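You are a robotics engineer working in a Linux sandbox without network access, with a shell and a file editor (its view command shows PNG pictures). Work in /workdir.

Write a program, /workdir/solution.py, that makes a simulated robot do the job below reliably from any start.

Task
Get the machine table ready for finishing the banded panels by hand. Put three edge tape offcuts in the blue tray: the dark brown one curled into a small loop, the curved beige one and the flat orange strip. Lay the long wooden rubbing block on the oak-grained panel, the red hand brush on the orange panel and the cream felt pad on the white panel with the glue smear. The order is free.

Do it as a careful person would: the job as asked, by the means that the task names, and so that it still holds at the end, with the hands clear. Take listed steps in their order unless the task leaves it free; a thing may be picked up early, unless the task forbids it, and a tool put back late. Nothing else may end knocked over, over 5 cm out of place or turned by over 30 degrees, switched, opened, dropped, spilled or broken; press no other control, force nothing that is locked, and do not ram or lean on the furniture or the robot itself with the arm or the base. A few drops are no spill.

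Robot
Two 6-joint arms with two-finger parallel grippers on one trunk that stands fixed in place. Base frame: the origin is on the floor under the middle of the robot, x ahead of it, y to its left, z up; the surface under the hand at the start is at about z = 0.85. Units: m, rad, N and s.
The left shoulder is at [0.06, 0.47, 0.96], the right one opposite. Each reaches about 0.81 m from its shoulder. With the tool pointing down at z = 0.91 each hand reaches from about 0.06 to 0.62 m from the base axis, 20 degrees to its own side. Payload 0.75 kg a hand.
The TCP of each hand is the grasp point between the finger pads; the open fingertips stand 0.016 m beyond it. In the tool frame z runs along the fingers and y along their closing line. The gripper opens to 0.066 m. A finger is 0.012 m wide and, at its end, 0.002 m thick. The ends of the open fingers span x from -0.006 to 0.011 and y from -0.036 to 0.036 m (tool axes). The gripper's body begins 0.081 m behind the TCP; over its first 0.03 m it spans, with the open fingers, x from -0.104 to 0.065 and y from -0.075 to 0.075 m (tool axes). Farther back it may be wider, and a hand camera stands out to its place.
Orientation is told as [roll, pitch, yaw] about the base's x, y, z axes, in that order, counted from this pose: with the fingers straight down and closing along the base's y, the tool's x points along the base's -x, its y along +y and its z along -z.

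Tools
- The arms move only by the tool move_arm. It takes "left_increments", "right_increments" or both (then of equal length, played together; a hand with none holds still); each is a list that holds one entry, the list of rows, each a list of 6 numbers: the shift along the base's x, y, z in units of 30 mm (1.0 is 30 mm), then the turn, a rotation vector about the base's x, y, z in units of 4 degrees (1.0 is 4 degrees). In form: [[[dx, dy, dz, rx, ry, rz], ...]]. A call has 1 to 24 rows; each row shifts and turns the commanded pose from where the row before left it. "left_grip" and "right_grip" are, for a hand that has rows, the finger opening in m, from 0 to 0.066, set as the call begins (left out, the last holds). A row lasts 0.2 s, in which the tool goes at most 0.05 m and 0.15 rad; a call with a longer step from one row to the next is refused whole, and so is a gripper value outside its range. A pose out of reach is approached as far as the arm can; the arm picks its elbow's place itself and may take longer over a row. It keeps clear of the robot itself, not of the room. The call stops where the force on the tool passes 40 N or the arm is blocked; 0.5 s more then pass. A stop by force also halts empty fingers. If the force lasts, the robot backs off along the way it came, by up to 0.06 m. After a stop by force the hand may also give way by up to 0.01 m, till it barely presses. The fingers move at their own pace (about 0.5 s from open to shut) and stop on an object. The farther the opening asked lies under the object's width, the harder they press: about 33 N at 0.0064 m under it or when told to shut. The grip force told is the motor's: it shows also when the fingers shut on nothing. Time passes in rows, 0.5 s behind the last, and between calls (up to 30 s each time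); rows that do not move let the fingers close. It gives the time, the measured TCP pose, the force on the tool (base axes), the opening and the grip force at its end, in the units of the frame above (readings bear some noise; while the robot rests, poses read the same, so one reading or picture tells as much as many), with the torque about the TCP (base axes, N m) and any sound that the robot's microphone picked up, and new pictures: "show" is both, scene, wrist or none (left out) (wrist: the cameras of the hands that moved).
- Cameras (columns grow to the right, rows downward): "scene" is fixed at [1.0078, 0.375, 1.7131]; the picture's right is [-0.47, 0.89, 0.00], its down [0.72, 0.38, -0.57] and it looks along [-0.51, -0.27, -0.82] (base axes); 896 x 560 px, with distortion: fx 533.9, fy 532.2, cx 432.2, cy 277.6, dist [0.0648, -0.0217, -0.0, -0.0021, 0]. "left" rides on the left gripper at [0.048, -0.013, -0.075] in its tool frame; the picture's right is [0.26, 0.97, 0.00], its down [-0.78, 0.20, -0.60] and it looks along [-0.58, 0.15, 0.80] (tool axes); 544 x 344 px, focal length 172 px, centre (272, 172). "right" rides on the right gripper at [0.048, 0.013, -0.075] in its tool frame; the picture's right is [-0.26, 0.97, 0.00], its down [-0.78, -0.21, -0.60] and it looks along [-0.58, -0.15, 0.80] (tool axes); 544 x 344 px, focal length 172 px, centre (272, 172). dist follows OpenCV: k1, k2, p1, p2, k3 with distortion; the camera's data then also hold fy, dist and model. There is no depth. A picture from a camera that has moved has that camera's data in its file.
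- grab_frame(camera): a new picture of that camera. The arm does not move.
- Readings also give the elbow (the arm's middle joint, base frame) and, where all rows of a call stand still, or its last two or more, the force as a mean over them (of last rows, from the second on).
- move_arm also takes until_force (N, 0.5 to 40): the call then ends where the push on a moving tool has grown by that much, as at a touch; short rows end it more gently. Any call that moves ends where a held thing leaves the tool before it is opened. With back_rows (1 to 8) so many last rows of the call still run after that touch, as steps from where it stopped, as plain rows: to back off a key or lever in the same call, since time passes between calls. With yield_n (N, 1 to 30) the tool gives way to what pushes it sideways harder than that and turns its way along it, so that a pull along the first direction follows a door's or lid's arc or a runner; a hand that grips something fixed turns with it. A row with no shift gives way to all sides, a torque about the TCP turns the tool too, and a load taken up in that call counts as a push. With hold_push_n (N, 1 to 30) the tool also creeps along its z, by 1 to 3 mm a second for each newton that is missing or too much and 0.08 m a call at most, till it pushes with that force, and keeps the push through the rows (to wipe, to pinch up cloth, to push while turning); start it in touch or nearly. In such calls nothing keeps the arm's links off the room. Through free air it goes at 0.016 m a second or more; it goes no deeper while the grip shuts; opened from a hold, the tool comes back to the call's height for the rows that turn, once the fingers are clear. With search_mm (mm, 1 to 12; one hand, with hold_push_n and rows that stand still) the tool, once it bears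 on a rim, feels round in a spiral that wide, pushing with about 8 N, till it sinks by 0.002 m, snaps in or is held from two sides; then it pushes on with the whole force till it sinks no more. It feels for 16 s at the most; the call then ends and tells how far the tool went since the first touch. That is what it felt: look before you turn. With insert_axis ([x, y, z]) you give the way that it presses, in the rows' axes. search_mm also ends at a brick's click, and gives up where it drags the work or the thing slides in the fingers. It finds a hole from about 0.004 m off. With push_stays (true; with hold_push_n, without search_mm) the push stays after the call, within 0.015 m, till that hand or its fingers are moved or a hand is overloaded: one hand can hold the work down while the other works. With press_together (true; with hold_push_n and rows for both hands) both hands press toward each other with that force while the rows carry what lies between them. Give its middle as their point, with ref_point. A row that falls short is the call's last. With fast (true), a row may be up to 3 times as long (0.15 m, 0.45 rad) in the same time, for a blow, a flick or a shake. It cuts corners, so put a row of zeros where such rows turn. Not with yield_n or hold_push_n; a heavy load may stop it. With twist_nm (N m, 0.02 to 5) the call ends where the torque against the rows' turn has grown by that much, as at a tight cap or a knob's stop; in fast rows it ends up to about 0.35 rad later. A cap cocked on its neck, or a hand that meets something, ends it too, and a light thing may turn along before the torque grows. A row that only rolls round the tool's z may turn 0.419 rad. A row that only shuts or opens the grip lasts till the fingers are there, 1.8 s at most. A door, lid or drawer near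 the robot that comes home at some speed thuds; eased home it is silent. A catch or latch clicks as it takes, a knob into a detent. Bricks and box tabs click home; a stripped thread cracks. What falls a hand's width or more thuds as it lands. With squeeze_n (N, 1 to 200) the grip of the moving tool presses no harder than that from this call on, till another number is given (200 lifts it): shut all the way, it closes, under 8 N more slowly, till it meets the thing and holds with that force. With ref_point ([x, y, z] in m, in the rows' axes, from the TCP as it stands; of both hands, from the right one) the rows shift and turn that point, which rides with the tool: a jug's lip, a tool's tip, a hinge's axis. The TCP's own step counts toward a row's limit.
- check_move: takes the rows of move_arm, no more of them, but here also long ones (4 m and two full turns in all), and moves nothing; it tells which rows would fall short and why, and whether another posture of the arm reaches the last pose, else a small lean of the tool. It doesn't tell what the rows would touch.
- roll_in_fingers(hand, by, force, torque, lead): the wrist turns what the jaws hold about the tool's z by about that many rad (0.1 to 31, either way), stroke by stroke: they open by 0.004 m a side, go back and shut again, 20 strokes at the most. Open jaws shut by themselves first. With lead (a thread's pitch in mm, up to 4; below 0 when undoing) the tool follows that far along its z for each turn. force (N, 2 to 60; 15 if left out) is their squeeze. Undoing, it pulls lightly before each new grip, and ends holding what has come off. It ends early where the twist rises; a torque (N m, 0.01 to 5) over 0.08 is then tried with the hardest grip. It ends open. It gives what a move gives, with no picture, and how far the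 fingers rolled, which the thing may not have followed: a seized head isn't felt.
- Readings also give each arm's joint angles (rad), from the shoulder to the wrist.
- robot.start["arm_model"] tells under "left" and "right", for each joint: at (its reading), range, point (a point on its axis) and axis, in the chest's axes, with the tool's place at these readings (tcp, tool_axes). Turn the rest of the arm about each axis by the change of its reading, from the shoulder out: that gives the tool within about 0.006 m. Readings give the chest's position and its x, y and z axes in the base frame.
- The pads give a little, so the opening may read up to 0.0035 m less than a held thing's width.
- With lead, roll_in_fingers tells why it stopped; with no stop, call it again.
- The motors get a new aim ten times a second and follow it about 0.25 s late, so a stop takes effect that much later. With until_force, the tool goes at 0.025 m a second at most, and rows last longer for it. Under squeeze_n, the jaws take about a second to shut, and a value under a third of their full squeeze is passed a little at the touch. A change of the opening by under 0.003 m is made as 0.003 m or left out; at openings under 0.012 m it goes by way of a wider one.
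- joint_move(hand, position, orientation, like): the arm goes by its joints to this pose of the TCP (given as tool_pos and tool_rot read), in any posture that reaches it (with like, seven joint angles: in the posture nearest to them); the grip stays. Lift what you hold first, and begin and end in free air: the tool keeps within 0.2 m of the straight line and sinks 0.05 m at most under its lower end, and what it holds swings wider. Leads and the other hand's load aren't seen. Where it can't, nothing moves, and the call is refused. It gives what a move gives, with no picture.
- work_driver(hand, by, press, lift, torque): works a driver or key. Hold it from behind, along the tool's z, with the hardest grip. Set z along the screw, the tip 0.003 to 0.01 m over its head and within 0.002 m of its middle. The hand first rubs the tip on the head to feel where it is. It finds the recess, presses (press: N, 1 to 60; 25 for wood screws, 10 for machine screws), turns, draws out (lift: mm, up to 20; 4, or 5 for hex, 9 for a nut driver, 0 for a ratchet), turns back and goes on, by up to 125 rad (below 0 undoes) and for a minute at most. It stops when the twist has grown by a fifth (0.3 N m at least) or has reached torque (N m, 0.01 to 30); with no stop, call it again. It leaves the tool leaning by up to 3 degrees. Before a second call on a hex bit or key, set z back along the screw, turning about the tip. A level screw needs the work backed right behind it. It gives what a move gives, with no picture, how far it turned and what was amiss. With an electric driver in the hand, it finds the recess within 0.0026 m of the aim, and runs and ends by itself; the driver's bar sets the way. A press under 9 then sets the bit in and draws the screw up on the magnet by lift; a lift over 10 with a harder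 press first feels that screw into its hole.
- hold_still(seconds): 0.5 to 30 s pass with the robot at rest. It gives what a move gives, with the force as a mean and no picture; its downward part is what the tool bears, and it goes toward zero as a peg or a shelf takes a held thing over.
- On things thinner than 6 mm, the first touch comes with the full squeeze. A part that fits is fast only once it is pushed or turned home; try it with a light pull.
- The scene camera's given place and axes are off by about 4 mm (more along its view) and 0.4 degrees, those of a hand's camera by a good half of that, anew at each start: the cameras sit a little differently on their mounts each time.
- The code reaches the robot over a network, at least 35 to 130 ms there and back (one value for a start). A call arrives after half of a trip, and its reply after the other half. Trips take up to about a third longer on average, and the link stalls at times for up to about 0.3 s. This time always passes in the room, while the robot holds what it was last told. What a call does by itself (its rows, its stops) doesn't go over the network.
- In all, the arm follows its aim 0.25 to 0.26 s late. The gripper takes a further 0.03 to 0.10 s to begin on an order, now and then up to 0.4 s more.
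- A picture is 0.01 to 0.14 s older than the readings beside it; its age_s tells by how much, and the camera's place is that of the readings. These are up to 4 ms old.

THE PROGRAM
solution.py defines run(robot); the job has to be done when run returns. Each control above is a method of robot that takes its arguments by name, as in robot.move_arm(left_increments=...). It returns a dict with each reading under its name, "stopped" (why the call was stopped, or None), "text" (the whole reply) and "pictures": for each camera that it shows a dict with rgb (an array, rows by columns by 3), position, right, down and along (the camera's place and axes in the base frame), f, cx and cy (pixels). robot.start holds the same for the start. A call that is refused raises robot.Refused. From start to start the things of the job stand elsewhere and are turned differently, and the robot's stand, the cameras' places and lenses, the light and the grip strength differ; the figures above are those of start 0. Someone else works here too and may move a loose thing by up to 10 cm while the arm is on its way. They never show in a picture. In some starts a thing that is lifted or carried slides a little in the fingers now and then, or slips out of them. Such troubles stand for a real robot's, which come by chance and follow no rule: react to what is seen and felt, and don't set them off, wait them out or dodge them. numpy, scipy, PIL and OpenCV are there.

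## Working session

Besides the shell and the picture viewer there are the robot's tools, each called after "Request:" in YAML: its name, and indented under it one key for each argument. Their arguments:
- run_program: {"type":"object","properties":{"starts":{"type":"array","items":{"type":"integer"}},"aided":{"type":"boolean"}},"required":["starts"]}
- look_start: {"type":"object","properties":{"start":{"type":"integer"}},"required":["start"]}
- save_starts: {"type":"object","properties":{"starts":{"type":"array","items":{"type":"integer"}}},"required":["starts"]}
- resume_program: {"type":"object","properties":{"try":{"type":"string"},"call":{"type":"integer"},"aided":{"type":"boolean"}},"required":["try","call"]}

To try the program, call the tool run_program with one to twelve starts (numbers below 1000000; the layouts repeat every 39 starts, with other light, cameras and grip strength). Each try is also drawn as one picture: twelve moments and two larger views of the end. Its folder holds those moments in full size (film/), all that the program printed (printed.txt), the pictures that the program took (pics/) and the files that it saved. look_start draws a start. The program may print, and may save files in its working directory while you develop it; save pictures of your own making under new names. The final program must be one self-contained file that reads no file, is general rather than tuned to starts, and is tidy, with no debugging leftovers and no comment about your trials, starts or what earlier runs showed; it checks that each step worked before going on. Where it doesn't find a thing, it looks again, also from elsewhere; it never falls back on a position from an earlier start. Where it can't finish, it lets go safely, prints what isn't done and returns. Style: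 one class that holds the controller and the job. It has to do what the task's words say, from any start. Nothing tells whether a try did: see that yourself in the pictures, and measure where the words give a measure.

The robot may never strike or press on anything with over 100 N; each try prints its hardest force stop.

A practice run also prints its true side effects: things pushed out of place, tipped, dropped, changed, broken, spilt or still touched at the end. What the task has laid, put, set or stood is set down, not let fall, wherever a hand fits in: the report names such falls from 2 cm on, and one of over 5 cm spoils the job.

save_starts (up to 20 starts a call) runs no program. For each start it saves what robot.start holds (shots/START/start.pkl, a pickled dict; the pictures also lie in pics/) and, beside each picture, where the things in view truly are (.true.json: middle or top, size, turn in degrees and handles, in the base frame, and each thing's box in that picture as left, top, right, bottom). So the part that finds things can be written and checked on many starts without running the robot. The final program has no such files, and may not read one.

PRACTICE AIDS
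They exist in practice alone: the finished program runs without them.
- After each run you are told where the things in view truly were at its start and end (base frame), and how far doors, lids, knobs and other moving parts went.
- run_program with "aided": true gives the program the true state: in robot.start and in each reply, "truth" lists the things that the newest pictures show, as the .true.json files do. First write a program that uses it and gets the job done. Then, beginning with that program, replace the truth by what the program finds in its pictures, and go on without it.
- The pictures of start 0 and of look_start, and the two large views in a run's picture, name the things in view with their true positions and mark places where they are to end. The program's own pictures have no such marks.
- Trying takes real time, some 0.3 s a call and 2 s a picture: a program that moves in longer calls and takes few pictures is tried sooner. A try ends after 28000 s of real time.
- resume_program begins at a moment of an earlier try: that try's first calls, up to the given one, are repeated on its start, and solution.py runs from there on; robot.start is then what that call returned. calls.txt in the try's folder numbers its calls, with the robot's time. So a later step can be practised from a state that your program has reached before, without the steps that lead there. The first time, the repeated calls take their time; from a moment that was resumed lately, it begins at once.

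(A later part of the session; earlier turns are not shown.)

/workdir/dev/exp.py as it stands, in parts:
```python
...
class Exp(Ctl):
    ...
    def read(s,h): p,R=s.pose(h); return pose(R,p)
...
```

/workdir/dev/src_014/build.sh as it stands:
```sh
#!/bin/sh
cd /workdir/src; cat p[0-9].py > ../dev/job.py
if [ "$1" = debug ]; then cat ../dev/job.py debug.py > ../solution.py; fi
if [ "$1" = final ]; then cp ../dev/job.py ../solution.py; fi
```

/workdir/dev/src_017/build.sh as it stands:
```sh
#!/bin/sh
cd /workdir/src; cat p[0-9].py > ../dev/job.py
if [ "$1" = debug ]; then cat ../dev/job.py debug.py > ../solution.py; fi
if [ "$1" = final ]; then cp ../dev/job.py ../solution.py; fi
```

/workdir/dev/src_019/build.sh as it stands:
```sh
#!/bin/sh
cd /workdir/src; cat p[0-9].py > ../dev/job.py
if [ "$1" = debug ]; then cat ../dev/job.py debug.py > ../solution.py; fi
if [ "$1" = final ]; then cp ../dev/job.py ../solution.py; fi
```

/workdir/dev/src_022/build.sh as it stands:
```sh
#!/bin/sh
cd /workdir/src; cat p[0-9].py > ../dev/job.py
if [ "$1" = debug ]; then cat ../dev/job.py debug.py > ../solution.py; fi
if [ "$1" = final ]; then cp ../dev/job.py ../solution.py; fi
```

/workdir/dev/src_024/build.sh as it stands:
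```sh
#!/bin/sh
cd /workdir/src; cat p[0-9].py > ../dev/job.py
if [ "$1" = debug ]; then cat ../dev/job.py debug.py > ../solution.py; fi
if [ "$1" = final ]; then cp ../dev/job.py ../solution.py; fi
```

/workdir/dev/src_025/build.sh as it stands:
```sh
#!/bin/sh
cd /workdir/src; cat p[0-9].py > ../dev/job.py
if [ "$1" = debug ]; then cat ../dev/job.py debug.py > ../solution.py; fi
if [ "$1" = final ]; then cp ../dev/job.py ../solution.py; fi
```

Request:
run_program:
  starts: [150,151,169]
  aided: true

```text
start 150: the program ran to its end; ended at 702 s after 448 calls; force stops 0; side effects: none; picture: runs/031_start150/film.png
truly, at the start (base frame, m): curled dark offcut middle [0.445, 0.208, 0.859], turned -17.0 degrees; blue offcut tray middle [0.455, 0.01, 0.872], turned 90.0 degrees; curled tape offcut middle [0.267, 0.073, 0.861], turned 51.0 degrees; wooden rubbing block middle [0.398, -0.199, 0.866], turned -16.0 degrees; oak drawer panel middle [0.625, -0.09, 0.859], turned 90.0 degrees; hand brush middle [0.376, 0.339, 0.889], turned 18.0 degrees; orange shelf panel middle [0.735, 0.233, 0.859], turned 0.0 degrees; hard felt pad middle [0.308, -0.092, 0.862], turned -173.0 degrees; white door panel middle [0.465, -0.34, 0.859], turned 0.0 degrees; tape offcut middle [0.489, -0.105, 0.85], turned -172.0 degrees; tape offcut middle [0.416, 0.023, 0.854], turned 90.0 degrees; tape offcut middle [0.441, 0.011, 0.854], turned 90.0 degrees; tape offcut middle [0.468, 0.019, 0.854], turned 90.0 degrees; part label middle [0.625, -0.09, 0.868], turned 90.0 degrees; spares drawer middle [0.362, 0.263, 0.677], slid to 0.0 (shut 0.0, open 0.34)
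truly, at the end (base frame, m): curled dark offcut middle [0.477, 0.048, 0.864], turned -77.0 degrees; blue offcut tray middle [0.454, 0.015, 0.872], turned 91.0 degrees; curled tape offcut middle [0.447, 0.028, 0.866], turned 79.0 degrees; wooden rubbing block middle [0.626, -0.12, 0.884], turned 52.0 degrees; oak drawer panel middle [0.625, -0.09, 0.859], turned 90.0 degrees; hand brush middle [0.735, 0.238, 0.907], turned 158.0 degrees; orange shelf panel middle [0.735, 0.233, 0.859], turned 0.0 degrees; hard felt pad middle [0.459, -0.338, 0.88], turned 158.0 degrees; white door panel middle [0.465, -0.34, 0.859], turned 0.0 degrees; tape offcut middle [0.444, -0.023, 0.855], turned -134.0 degrees; glue pot lid middle [0.62, 0.54, 0.976], turned to -0.0 degrees (shut 0.0, open 105.0); pressure roller middle [0.63, 0.408, 0.884], turned to 0.0 degrees (shut 0.0, open 360.0); spares drawer middle [0.362, 0.263, 0.677], slid to 0.0 (shut 0.0, open 0.34); glue roller middle [0.686, 0.422, 0.884], turned to 0.0 degrees (shut 0.0, open 360.0); tape offcut middle [0.415, 0.026, 0.854], turned 90.0 degrees
truly, parts that move: spares drawer slides from 0 (shut) to 340 (open) mm: 0 at the start, 0 to 0 on the way, 0 at the end; glue pot lid turns from 0 (shut) to 105 (open) degrees: -0 at the start, -0 to -0 on the way, -0 at the end; pressure roller turns from 0 (shut) to 360 (open) degrees: 0 at the start, 0 to 0 on the way, 0 at the end; glue roller turns from 0 (shut) to 360 (open) degrees: 0 at the start, 0 to 0 on the way, 0 at the end; tool drawer slides from 0 (shut) to 340 (open) mm: 0 at the start, 0 to 0 on the way, 0 at the end; wing screw turns from 0 (shut) to 180 (open) degrees: 0 at the start, 0 to 0 on the way, 0 at the end
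Trying again: injected.
Trying again: the brush could not be laid from this grip.
Trying again: injected.
Trying again: the block could not be laid from this grip.
Trying again: injected.
Trying again: the pad could not be laid from this grip.
Trying again: injected.
Trying again: the strip could not be laid from this grip.
Trying again: the curve is not where it was seen.
Trying again: injected.
Trying again: the curve could not be laid from this grip.
Trying again: injected.
Trying again: the loop could not be laid from this grip.
Done: all six things are seen in their places.

start 151: the program ran to its end; ended at 672 s after 428 calls; force stops 0; side effects: none; picture: runs/031_start151/film.png
truly, at the start (base frame, m): curled dark offcut middle [0.341, 0.297, 0.859], turned -68.0 degrees; blue offcut tray middle [0.441, 0.01, 0.872], turned 90.0 degrees; curled tape offcut middle [0.322, 0.062, 0.861], turned -102.0 degrees; wooden rubbing block middle [0.387, -0.187, 0.866], turned 180.0 degrees; oak drawer panel middle [0.611, -0.09, 0.859], turned 90.0 degrees; hand brush middle [0.439, 0.356, 0.889], turned -89.0 degrees; orange shelf panel middle [0.677, 0.242, 0.859], turned 168.0 degrees; hard felt pad middle [0.303, -0.092, 0.862], turned -86.0 degrees; white door panel middle [0.484, -0.348, 0.859], turned -165.0 degrees; tape offcut middle [0.435, -0.14, 0.85], turned 179.0 degrees; tape offcut middle [0.402, 0.023, 0.854], turned 90.0 degrees; tape offcut middle [0.427, 0.011, 0.854], turned 90.0 degrees; tape offcut middle [0.454, 0.019, 0.854], turned 90.0 degrees; part label middle [0.611, -0.09, 0.868], turned 90.0 degrees; tool drawer middle [0.412, -0.197, 0.677], slid to 0.0 (shut 0.0, open 0.34); shelf label middle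 [0.607, 0.298, 0.868], turned 168.0 degrees
truly, at the end (base frame, m): curled dark offcut middle [0.458, 0.045, 0.864], turned -56.0 degrees; blue offcut tray middle [0.441, 0.007, 0.872], turned 90.0 degrees; curled tape offcut middle [0.413, -0.003, 0.866], turned -108.0 degrees; wooden rubbing block middle [0.612, -0.11, 0.884], turned -128.0 degrees; oak drawer panel middle [0.611, -0.09, 0.859], turned 90.0 degrees; hand brush middle [0.679, 0.244, 0.907], turned -177.0 degrees; orange shelf panel middle [0.677, 0.242, 0.859], turned 168.0 degrees; hard felt pad middle [0.484, -0.348, 0.88], turned -128.0 degrees; white door panel middle [0.484, -0.348, 0.859], turned -165.0 degrees; tape offcut middle [0.441, 0.016, 0.855], turned -90.0 degrees; shelf label middle [0.607, 0.298, 0.868], turned 168.0 degrees; glue pot lid middle [0.67, 0.54, 0.976], turned to -0.0 degrees (shut 0.0, open 105.0); pressure roller middle [0.68, 0.408, 0.884], turned to 0.0 degrees (shut 0.0, open 360.0); spares drawer middle [0.412, 0.263, 0.677], slid to 0.0 (shut 0.0, open 0.34)
truly, parts that move: tool drawer slides from 0 (shut) to 340 (open) mm: 0 at the start, 0 to 0 on the way, 0 at the end; glue pot lid turns from 0 (shut) to 105 (open) degrees: -0 at the start, -0 to -0 on the way, -0 at the end; pressure roller turns from 0 (shut) to 360 (open) degrees: 0 at the start, 0 to 0 on the way, 0 at the end; spares drawer slides from 0 (shut) to 340 (open) mm: 0 at the start, 0 to 0 on the way, 0 at the end; glue roller turns from 0 (shut) to 360 (open) degrees: 0 at the start, 0 to 0 on the way, 0 at the end; emergency stop button slides from 0 (shut) to 8 (open) mm: 0 at the start, 0 to 0 on the way, 0 at the end
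Trying again: injected.
Trying again: the brush could not be laid from this grip.
Trying again: injected.
Trying again: the block could not be laid from this grip.
Trying again: injected.
Trying again: the pad could not be laid from this grip.
Trying again: the pad has moved.
Trying again: injected.
Trying again: the strip could not be laid from this grip.
Trying again: injected.
Trying again: the curve could not be laid from this grip.
Trying again: injected.
Trying again: the loop could not be laid from this grip.
Done: all six things are seen in their places.

start 169: the program ran to its end; ended at 660 s after 421 calls; force stops 0; side effects: none; picture: runs/031_start169/film.png
truly, at the start (base frame, m): curled dark offcut middle [0.293, 0.331, 0.859], turned -1.0 degrees; blue offcut tray middle [0.497, 0.19, 0.872], turned 104.0 degrees; curled tape offcut middle [0.336, 0.213, 0.861], turned 113.0 degrees; wooden rubbing block middle [0.458, -0.01, 0.866], turned 0.0 degrees; oak drawer panel middle [0.668, 0.11, 0.859], turned 90.0 degrees; hand brush middle [0.406, 0.47, 0.889], turned -9.0 degrees; orange shelf panel middle [0.749, 0.418, 0.859], turned -79.0 degrees; hard felt pad middle [0.371, 0.07, 0.862], turned -101.0 degrees; white door panel middle [0.55, -0.157, 0.859], turned -5.0 degrees; tape offcut middle [0.499, 0.046, 0.85], turned -14.0 degrees; tape offcut middle [0.456, 0.193, 0.854], turned 104.0 degrees; tape offcut middle [0.483, 0.188, 0.854], turned 104.0 degrees; tape offcut middle [0.507, 0.202, 0.854], turned 104.0 degrees; tool drawer middle [0.362, 0.003, 0.677], slid to 0.0 (shut 0.0, open 0.34)
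truly, at the end (base frame, m): curled dark offcut middle [0.517, 0.204, 0.864], turned 96.0 degrees; blue offcut tray middle [0.497, 0.191, 0.872], turned 103.0 degrees; curled tape offcut middle [0.489, 0.207, 0.866], turned 87.0 degrees; wooden rubbing block middle [0.667, 0.151, 0.884], turned -53.0 degrees; oak drawer panel middle [0.668, 0.11, 0.859], turned 90.0 degrees; hand brush middle [0.691, 0.454, 0.907], turned -20.0 degrees; orange shelf panel middle [0.749, 0.418, 0.859], turned -79.0 degrees; hard felt pad middle [0.548, -0.158, 0.88], turned -133.0 degrees; white door panel middle [0.55, -0.157, 0.859], turned -5.0 degrees; tape offcut middle [0.494, 0.204, 0.855], turned 28.0 degrees; tape offcut middle [0.456, 0.194, 0.854], turned 103.0 degrees; tape offcut middle [0.483, 0.189, 0.854], turned 103.0 degrees; tape offcut middle [0.507, 0.203, 0.854], turned 103.0 degrees; spares drawer middle [0.362, 0.463, 0.677], slid to 0.0 (shut 0.0, open 0.34); pressure roller middle [0.63, 0.608, 0.884], turned to 0.0 degrees (shut 0.0, open 360.0)
truly, parts that move: tool drawer slides from 0 (shut) to 340 (open) mm: 0 at the start, 0 to 0 on the way, 0 at the end; spares drawer slides from 0 (shut) to 340 (open) mm: 0 at the start, 0 to 0 on the way, 0 at the end; pressure roller turns from 0 (shut) to 360 (open) degrees: 0 at the start, 0 to 0 on the way, 0 at the end; glue roller turns from 0 (shut) to 360 (open) degrees: 0 at the start, 0 to 0 on the way, 0 at the end; glue pot lid turns from 0 (shut) to 105 (open) degrees: -0 at the start, -0 to -0 on the way, -0 at the end; wing screw turns from 0 (shut) to 180 (open) degrees: 0 at the start, 0 to 0 on the way, 0 at the end
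Trying again: injected.
Trying again: the brush could not be laid from this grip.
Trying again: injected.
Trying again: the block could not be laid from this grip.
Trying again: injected.
Trying again: the pad could not be laid from this grip.
Trying again: injected.
Trying again: the strip could not be laid from this grip.
Trying again: the curve is not where it was seen.
Trying again: injected.
Trying again: the curve could not be laid from this grip.
Trying again: injected.
Trying again: the loop could not be laid from this grip.
Done: all six things are seen in their places.
```

```bash
cd /workdir && sh src/build.sh final && wc solution.py && awk 'length>120' solution.py | head && python -c "import ast;ast.parse(open('solution.py').read())" && grep -n "KIND\|Refusing\|Logged\|truth\|open(" solution.py | head
```

```text
 1494  9219 78701 solution.py
```

```bash
cd /workdir && cat src/build.sh && sed -n 1,420p solution.py
```

```text
#!/bin/sh
cd /workdir/src; cat p[0-9].py > ../dev/job.py
if [ "$1" = debug ]; then cat ../dev/job.py debug.py > ../solution.py; fi
if [ "$1" = final ]; then cp ../dev/job.py ../solution.py; fi
"""Put three edge tape offcuts in the tray and lay block, brush and pad on their panels.

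Things are found by fitting their known shapes to the colour edges in the pictures. The same fit
tells where a hand's camera, and so the hand, truly is among them, which the joints do not.
"""
from copy import copy
from types import SimpleNamespace

import cv2
import numpy as np
from scipy.spatial import ConvexHull
from scipy.spatial.transform import Rotation

TABLE = 0.85
UP = np.array([0.0, 0.0, 1.0])
DEG = np.pi / 180
GOALS = {'brush': 'orange panel', 'block': 'oak panel', 'pad': 'white panel',
         'strip': 'tray', 'curve': 'tray', 'loop': 'tray'}
SUPPORTS = {'tray': 0.005, 'orange panel': 0.018, 'oak panel': 0.018, 'white panel': 0.018}  # floor heights


# ---------------------------------------------------------------- poses (4 x 4)

def pose(rotation=np.eye(3), position=(0, 0, 0)):
    out = np.eye(4)
    out[:3, :3], out[:3, 3] = rotation, position
    return out


def turn(vector):
    return Rotation.from_rotvec(vector).as_matrix()


def flat(x, y, yaw, z=0.0):
    """A level pose, or one for each entry where arrays are given."""
    x, y, yaw, z = np.broadcast_arrays(x, y, yaw, z)
    out = np.tile(np.eye(4), x.shape + (1, 1))
    out[..., 0, 0] = out[..., 1, 1] = np.cos(yaw)
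    out[..., 1, 0], out[..., 0, 1] = np.sin(yaw), -np.sin(yaw)
    out[..., :3, 3] = np.stack([x, y, z], axis=-1)
    return out


def raised(frames, height):
    return flat(0, 0, 0, height) @ frames


def apply(frames, points):
    return points @ np.swapaxes(frames[..., :3, :3], -1, -2) + frames[..., None, :3, 3]


def nudged(frames, step):
    """The frames shifted by step[:3] and turned about their own origins by step[3:]."""
    out = pose(turn(step[3:])) @ frames
    out[..., :3, 3] = frames[..., :3, 3] + step[:3]
    return out


def between(start, end):
    """The step that nudges start into end."""
    spin = Rotation.from_matrix(end[:3, :3] @ start[:3, :3].T).as_rotvec()
    return np.r_[end[:3, 3] - start[:3, 3], spin]


def yaw_of(frames):
    return np.arctan2(frames[..., 1, 0], frames[..., 0, 0])


def unit(vectors):
    return vectors / (np.linalg.norm(vectors, axis=-1, keepdims=True) + 1e-12)


def ramp(values, low, high):
    return np.clip((values - low) / (high - low), 0, 1)


def line(start, end, stride=0.02, spin=0.08):
    """Poses along the straight way to the end."""
    step = between(start, end)
    count = int(max(np.linalg.norm(step[:3]) / stride, np.linalg.norm(step[3:]) / spin)) + 1
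    return [nudged(start, step * (k + 1) / count) for k in range(count)]


def near_to(first, second, shift, spin):
    step = between(first, second)
    return np.linalg.norm(step[:3]) < shift and np.linalg.norm(step[3:]) < spin


def combinations(*ranges):
    return np.stack(np.meshgrid(*ranges, indexing='ij'), axis=-1).reshape(-1, len(ranges))


# ---------------------------------------------------------------- shapes, made of convex parts

def rounded(length, width, radius, steps):
    """The outline of a rectangle with round corners."""
    points = []
    for k, signs in enumerate(((1, 1), (-1, 1), (-1, -1), (1, -1))):
        angles = (k + np.linspace(0, 1, steps)) * np.pi / 2
        middle = np.array([length / 2 - radius, width / 2 - radius]) * signs
        points.extend(middle + radius * np.c_[np.cos(angles), np.sin(angles)])
    return np.array(points)


def at_height(outline, z):
    return np.concatenate([outline, np.zeros_like(outline[..., :1]) + z], axis=-1)


def prism(outline, bottom, top):
    return np.vstack([at_height(outline, bottom), at_height(outline, top)])


def slab(length, width, bottom, top, bevel=0.0):
    return np.vstack([prism(rounded(length - 2 * bevel, width - 2 * bevel, 0, 1), bottom, top),
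                      prism(rounded(length, width, bevel, 2), bottom + bevel, top - bevel)])


def wall(line, height, thickness):
    """A thin upright wall along a line, one part for each of its stretches."""
    side = unit(np.gradient(line, axis=0)) @ np.array([[0, 1], [-1, 0]]) * thickness / 2
    return [prism(np.vstack([(line + side)[k:k + 2], (line - side)[k:k + 2]]), 0, height)
            for k in range(len(line) - 1)]


def bar(*sections):
    """A bar along x through bevelled sections (x, width, bottom, top, bevel)."""
    return np.array([(x, y, z + (bottom + top) / 2) for x, width, bottom, top, bevel in sections
                     for y, z in rounded(width, top - bottom, bevel, 2)])


def underside(solids, spacing):
    """Points along the lower edges of the solids."""
    points = []
    for solid in solids:
        ring = at_height(solid[ConvexHull(solid[:, :2]).vertices, :2], solid[:, 2].min())
        for start, end in zip(ring, np.roll(ring, -1, axis=0)):
            points.extend(np.linspace(start, end, int(np.linalg.norm(end - start) / spacing) + 2))
    return np.array(points)[np.unique(np.round(np.array(points) / 0.003), axis=0, return_index=True)[1]]


def shape(colour, parts, plain=(), period=np.pi, swing=0.15, shut=0.0, soft=False, veiled=False, **grip):
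    """A shape whose parts show the colour, while its plain parts only take up room or, if it is veiled, hide them.

    swing: how freely a fit may pitch it between the fingers. shut: the opening to shut to. soft: whether
    it squashes. grip: holds (rows of x, y, yaw, cost), the fingertips' height there, the width
    between the fingers, and the openings to come with, widest first.
    """
    solids = list(parts) + list(plain)
    faces = [np.unique(ConvexHull(part).equations.round(6), axis=0) for part in solids]
    planes = np.array([np.resize(face, (max(map(len, faces)), 4)) for face in faces])
    size = np.ptp(np.vstack(solids), axis=0)
    lower = underside(solids, size[0] / 20)
    return SimpleNamespace(colour=colour, parts=list(parts), solids=solids, planes=planes, period=period,
                           size=size, underside=lower, foot=lower[lower[:, 2] < 0.002],
                           swing=swing, shut=shut, soft=soft, veiled=veiled, **grip)


def holds_along(places, middle=0.0, cost=15.0):
    return np.array([(x, 0, 0, cost * abs(x - middle)) for x in places])


def curled_tape(colour, line, height, period, holds):
    """Tape standing on its edge, held by its wall at the line's points named in holds, each at a cost."""
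    heading = np.gradient(line, axis=0)
    rows = [(*line[k], np.arctan2(heading[k, 1], heading[k, 0]), cost) for k, cost in holds.items()]
    return shape(colour, wall(line, height, 0.001), period=period, swing=0.02, holds=np.array(rows), tips=0.005,
                 width=0.001, openings=(0.022, 0.013))


def toppled(form, quarters, pitch=0.0, **grip):
    """The shape rolled over by so many quarter turns."""
    rolled = pose(turn([quarters * np.pi / 2, 0, 0]) @ turn([0, pitch, 0]))
    rolled[1, 3] = -apply(rolled, form.solids[0])[:, 1].mean()
    rolled[2, 3] = -apply(rolled, np.vstack(form.solids))[:, 2].min()
    solids = [apply(rolled, solid) for solid in form.solids]
    return shape(form.colour, solids[:len(form.parts)], solids[len(form.parts):], form.period, form.swing, **grip)


def make_shapes():
    """For each thing, the ways in which it can lie; the usual one comes first."""
    rim = rounded(0.167, 0.117, 0.009, 3)
    lap, bow = np.linspace(0, 2 * np.pi, 21), np.linspace(-0.833, 0.833, 11)
    handle = bar((-0.138, 0.0174, 0.0574, 0.075, 0.004), (0, 0.0214, 0.047, 0.068, 0.005))
    back = bar((-0.0195, 0.0334, 0.045, 0.0595, 0.003), (0.107, 0.0334, 0.045, 0.0595, 0.003),
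               (0.1405, 0.026, 0.046, 0.059, 0.003))
    bristles = bar((-0.012, 0.032, 0, 0.045, 0.001), (0.135, 0.032, 0, 0.045, 0.001))
    splayed = np.vstack([bristles, bar((-0.012, 0.062, 0.004, 0.006, 0), (0.145, 0.062, 0.004, 0.006, 0))])
    brush = shape('red', [handle, back], [bristles], 2 * np.pi, tips=0.039, width=0.033, openings=(0.06, 0.048),
                  holds=holds_along([-0.003, 0.01, 0.025, 0.04, 0.055, 0.07, 0.085], 0.025))
    pad = shape('cream', [slab(0.0845, 0.0545, 0, 0.025, 0.003)], holds=holds_along([-0.015, 0, 0.015]),
                tips=0.006, width=0.0545, openings=(0.066,), soft=True)
    curve = curled_tape('beige', np.c_[0.075 * np.sin(bow), 0.075 * np.cos(bow) - 0.0628], 0.022, 2 * np.pi,
                        {2: 0.6, 3: 0.3, 4: 0.1, 5: 0, 6: 0.1, 7: 0.3, 8: 0.6})
    by_handle = {'holds': holds_along([-0.036, -0.048]), 'tips': 0.005, 'width': 0.021, 'openings': (0.05, 0.036)}
    by_edges = {'width': 0.022, 'openings': (0.04, 0.034), 'shut': 0.0195}
    return {
        'tray': [shape('blue', wall(np.vstack([rim, rim[:1]]), 0.045, 0.002) + [prism(rim, 0, 0.004)])],
        'orange panel': [shape('warm', [slab(0.3, 0.17, 0, 0.018)])],
        'oak panel': [shape('wood', [slab(0.26, 0.14, 0, 0.018)])],
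        'white panel': [shape('white', [slab(0.28, 0.16, 0.0175, 0.018)], [slab(0.279, 0.159, 0, 0.0175)])],
        'brush': [brush, toppled(brush, -1, **by_handle), toppled(brush, 1, **by_handle),
                  toppled(shape('red', [handle, back], [splayed], 2 * np.pi), 2, -0.057, veiled=True, **by_handle)],
        'block': [shape('wood', [slab(0.17, 0.0315, 0, 0.032, 0.001)], holds=holds_along(np.arange(-3, 4) * 0.015),
                        tips=0.008, width=0.0315, openings=(0.058, 0.044))],
        'pad': [pad, toppled(pad, 1, holds=pad.holds, tips=0.025, width=0.025, openings=(0.05, 0.038), soft=True)],
        'strip': [shape('orange', [slab(0.07, 0.022, 0, 0.001)], holds=holds_along([-0.027, 0.027], cost=0),
                        tips=-0.006, **by_edges)],
        'loop': [curled_tape('brown', np.c_[0.0445 * np.cos(lap), 0.0247 * np.sin(lap)], 0.018, np.pi,
                             {k + half: abs(k - 5) / 4 for half in (0, 10) for k in range(3, 8)})],
        'curve': [curve, toppled(curve, 1, holds=holds_along([-0.012, 0, 0.012]), tips=0.014, **by_edges),
                  toppled(curve, -1, holds=holds_along([-0.038, 0.038], cost=0), tips=0.003, **by_edges)],
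    }


def finger_shape(side):
    """One finger, in the tool's axes with the gripper shut."""
    tip = at_height(rounded(0.0098, 0.0018, 0, 1) + (0.0033, 0.0009), 0.016)
    root = at_height(np.array([(0.02, 0.024), (-0.016, 0.024), (-0.02, 0.0045), (0.02, 0)]), -0.04)
    waist = 0.65 * tip + 0.35 * root
    knuckle = np.array([(x, y, z) for y in (0, 0.03) for x, z in (
        (-0.019, -0.04), (0.023, -0.038), (0.032, -0.048), (0.032, -0.072), (-0.021, -0.058), (-0.012, -0.072))])
    parts = [(part + (0, 0.0003, 0)) * (1, side, 1)
             for part in (np.vstack([tip, waist]), np.vstack([waist, root]), knuckle)]
    return shape('black', parts[:1], parts[1:])


SHAPES = make_shapes()
FINGERS = {side: finger_shape(side) for side in (-1, 1)}


def level_play(shift, spin):
    return np.diag([shift, shift, 0, 0, 0, spin])


def body(name, form, frame):
    """A shape at a pose, which a fit may move by about its play.

    The fit tells what share of its outline is seen, how long that is in the picture, and how well it matches.
    """
    return SimpleNamespace(name=name, shape=form, pose=frame, play=np.zeros((6, 6)), share=0.0, extent=0.0, match=0.0)


def pierced(thing, eye, points, reach, margin=0.0):
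    """Which sight lines from the eye pass through the thing, up to reach times the way to the points.

    The reach may differ for each of its solids.
    """
    inverse, planes = np.linalg.inv(thing.pose), thing.shape.planes
    start, rays = inverse[:3] @ np.r_[eye, 1], (points - eye) @ inverse[:3, :3].T
    room = margin - planes[..., :3] @ start - planes[..., 3]
    rate = (rays @ planes[..., :3].reshape(-1, 3).T).reshape(len(rays), *room.shape)
    crossing = room / np.where(abs(rate) < 1e-12, 1e-12, rate)
    enter = np.where(rate <= -1e-12, crossing, 0).max(axis=2)
    leave = np.where(rate > -1e-12, crossing, np.inf).min(axis=2)
    return (np.maximum(enter, 0) < np.minimum(leave, reach)).any(axis=1)


def inset(support, points):
    """How far the points lie inside the support's outline."""
    local = apply(np.linalg.inv(support.pose), points)
    return (support.shape.size[:2] / 2 - abs(local[..., :2])).min(axis=-1)


def is_on(support, thing):
    """Whether the thing is wholly within the tray, or has its middle well on the panel."""
    if support.name == 'tray':
        return inset(support, apply(thing.pose, thing.shape.foot)).min() > -0.004
    return inset(support, thing.pose[None, :3, 3])[0] > 0.01


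def floor_height(things, points):
    """The height of the table, panel or tray floor under each point."""
    heights = np.full(points.shape[:-1], TABLE)
    for thing in things:
        if thing.name in SUPPORTS:
            heights[inset(thing, points) > 0] = TABLE + SUPPORTS[thing.name]
    return heights


# ---------------------------------------------------------------- pictures

def project(view, points):
    return to_pixels(view, (points - view.pose[:3, 3]) @ view.pose[:3, :3])


def to_pixels(view, local):
    depth = local[..., 2:]
    return np.where(depth > 0.01, local[..., :2] / np.maximum(depth, 0.01) * view.focal + view.centre, -1e4)


def sample(image, pixels, outside=0.0):
    """The image's values at pixels, an array of any shape that ends in 2."""
    listed = pixels.reshape(-1, 2)
    padded = np.zeros((len(listed) // 1024 + 1, 1024, 2), np.float32)
    padded.reshape(-1, 2)[:len(listed)] = listed
    values = cv2.remap(image, padded, None, cv2.INTER_LINEAR, borderValue=outside)
    return values.reshape(-1, *image.shape[2:])[:len(listed)].reshape(pixels.shape[:-1] + image.shape[2:])


def silhouettes(view, things):
    """A mask of the pixels that the things cover."""
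    mask = np.zeros(view.clear.shape, np.uint8)
    for thing in things:
        for solid in thing.shape.solids:
            local = apply(np.linalg.inv(view.pose) @ thing.pose, solid)
            if local[:, 2].max() > 0.011:
                local[:, 2] = np.maximum(local[:, 2], 0.011)
                cv2.fillConvexPoly(mask, cv2.convexHull(to_pixels(view, local).round().astype(np.int32)), 1)
    return mask


def camera_pose(picture):
    axes = np.array([picture[key] for key in ('right', 'down', 'along')]).T
    return pose(Rotation.from_matrix(axes).as_matrix(), picture['position'])


def make_view(picture, frame, things=(), table=None):
    """A pinhole view from that pose, with one map for each colour, judged against the table's colour."""
    rgb = np.asarray(picture['rgb'], np.float32)
    focal = np.array([picture['f'], picture.get('fy', picture['f'])])
    centre = np.array([picture['cx'], picture['cy']]) - 0.5
    clear = np.ones(rgb.shape[:2], np.float32)
    if picture.get('dist') is not None:
        lens = np.array([[focal[0], 0, centre[0]], [0, focal[1], centre[1]], [0, 0, 1]])
        rgb, clear = (cv2.undistort(image, lens, np.asarray(picture['dist'], float)) for image in (rgb, clear))
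    view = SimpleNamespace(rgb=rgb, focal=focal, centre=centre, pose=frame,
                           clear=cv2.erode(clear, np.ones((3, 3)), borderValue=0))
    logs = np.log(cv2.GaussianBlur(rgb, (0, 0), 0.7) + 6)
    tint = np.dstack([logs[..., 0] - logs[..., 1], logs[..., 1] - logs[..., 2], logs.mean(axis=2)])
    view.table = table_tint(view, tint, things, table)
    view.tint = tint - view.table
    view.colours = colour_maps(view.tint)
    burnt = ramp(rgb.max(axis=2), 248, 253)  # where the picture is burnt out, the tint is lost
    view.colours['cream'] = np.maximum(view.colours['cream'], 0.7 * ramp(rgb.min(axis=2), 240, 250))
    view.colours['white'] = np.maximum(view.colours['white'], burnt * ramp(rgb.min(axis=2), 222, 232))
    panel = silhouettes(view, [thing for thing in things if thing.name == 'white panel']) > 0
    if panel.any():  # there, only what is yellower than the panel counts as cream
        yellow = view.tint[panel, 1]
        view.colours['cream'][panel] *= ramp(yellow - np.percentile(yellow, 35), 0.01, 0.03)
    return view


def table_tint(view, tint, things, earlier):
    """The table's red, yellow and light: it is the bluest of the wide, pale surfaces."""
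    pixels = project(view, at_height(combinations(np.arange(0.24, 0.9, 0.005), np.arange(-0.4, 0.6, 0.005)), TABLE))
    tints = sample(tint, pixels)[sample(silhouettes(view, things), pixels) == 0]
    tints = tints[(abs(tints[:, :2]).max(axis=1) < 0.2) & (tints[:, 2] > 4.3)]
    if len(tints) < 50:
        return np.float32([0.03, -0.04, 5.1]) if earlier is None else earlier
    return np.median(tints[abs(tints[:, 1] - np.percentile(tints[:, 1], 25)) < 0.025], axis=0)


def colour_maps(tint):
    red, yellow, light = tint[..., 0], tint[..., 1], tint[..., 2]
    hue, strength = np.arctan2(yellow, red) / DEG, np.hypot(red, yellow)

    def hued(low, high, weakest):
        return ramp(hue, low - 5, low + 5) * ramp(hue, high + 5, high - 5) * ramp(strength / weakest, 0.6, 1.4)

    blue = ramp(-red - 0.5 * yellow, 0.07, 0.17)
    pale = ramp(strength, 0.24, 0.17) * ramp(light, -1.5, -1.2) * ramp(yellow - abs(red), -0.01, 0.02)
    hairline = ramp(red - cv2.GaussianBlur(red, (0, 0), 3), 0.005, 0.015) * ramp(red, 0.012, 0.03)
    brown = np.maximum(ramp(red, 0.04, 0.09), hairline) * ramp(light, -0.2, -0.45) * ramp(yellow - red, 0.11, 0.06)
    glare = ramp(light, -0.35, -0.05)  # it pales what is glossy
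    return {
        'red': hued(-15, 18, 0.3 - 0.17 * glare),
        'orange': hued(24, 53, 0.22 - 0.13 * glare) * ramp(light, -1.4, -1.0),
        'warm': hued(24, 76, 0.2),
        'wood': hued(53, 76, 0.16),
        'beige': hued(42, 80, 0.08),
        'blue': blue,
        'brown': np.maximum(brown, 0.6 * ramp(light, -0.8, -1.2) * (1 - blue)) * ramp(strength, 0.45, 0.35),
        'black': ramp(light, -0.45, -0.75) * ramp(strength, 0.2, 0.12),
        'cream': pale * ramp(yellow, 0.04, 0.07),
        'white': pale * ramp(yellow, 0.015, 0.04) * ramp(light, -0.25, 0.0),
    }


def edge_contrast(thing, inner, outer, tint_change):
    """How clearly a colour ends or changes its shade, which is all there is to see on a ground of like colour."""
    change = np.linalg.norm(tint_change * np.float32([2, 2, 0.4]), axis=-1)
    worth = 0.7 if thing.pose[2, 3] > TABLE + 0.003 else 0.45
    return np.maximum(inner - outer, worth * inner * ramp(change, 0.04, 0.1))


# ---------------------------------------------------------------- fitting shapes to pictures

def contour(view, thing, blockers=(), spacing=0.005):
    """Points on the thing's outline that the camera sees, with their outward normals."""
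    eye = view.pose[:3, 3]
    forward = unit(unit(thing.pose[:3, 3] - eye) - 3 * UP)
    across = unit(np.cross(forward, [1.0, 0.0, 0.0]))
    axes = np.array([across, np.cross(forward, across), forward]).T
    starts, ends, middles = [], [], []
    for part in thing.shape.parts:
        corners = apply(thing.pose, part) - eye
        local = corners @ axes
        order = cv2.convexHull(np.float32(local[:, :2] / np.maximum(local[:, 2:], 0.005)), returnPoints=False)[:, 0]
        starts.append(corners[order])
        ends.append(corners[np.roll(order, -1)])
        middles.append(np.tile(corners.mean(axis=0), (len(order), 1)))
    starts, ends, middles = np.vstack(starts), np.vstack(ends), np.vstack(middles)
    normals = unit(np.cross(starts, ends))
    depth = -np.sum(normals * middles, axis=1)
    counts = np.round(np.linalg.norm(ends - starts, axis=1) / spacing + 0.2).astype(int)
    edge = np.repeat(np.arange(len(counts)), counts)
    share = (np.arange(len(edge)) - (np.cumsum(counts) - counts)[edge] + 0.5) / counts[edge]
    points = eye + starts[edge] + share[:, None] * (ends - starts)[edge]
    outward = (normals * np.sign(depth)[:, None])[edge]
    coloured = np.arange(len(thing.shape.solids)) < len(thing.shape.parts)  # these blend in also from behind
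    outer = ~pierced(thing, eye, points + 0.0012 * outward, np.where(coloured, 10.0, 0.99 * thing.shape.veiled))
    if thing.shape.colour == 'white':  # a lit side looks like the top, so the edge between them is unsure
        gaps = 7 * np.linalg.norm(points - eye, axis=1, keepdims=True) / view.focal[0]
        outer &= ~pierced(thing, eye, points + gaps * outward, 10.0)
    shown = outer.copy()
    if blockers:
        shown &= sample(view.clear, project(view, points)) > 0.99
        for blocker in blockers:
            if blocker.name != thing.name and shown.any():
                shown[shown] = ~pierced(blocker, eye, points[shown], 0.97, margin=0.001)
```

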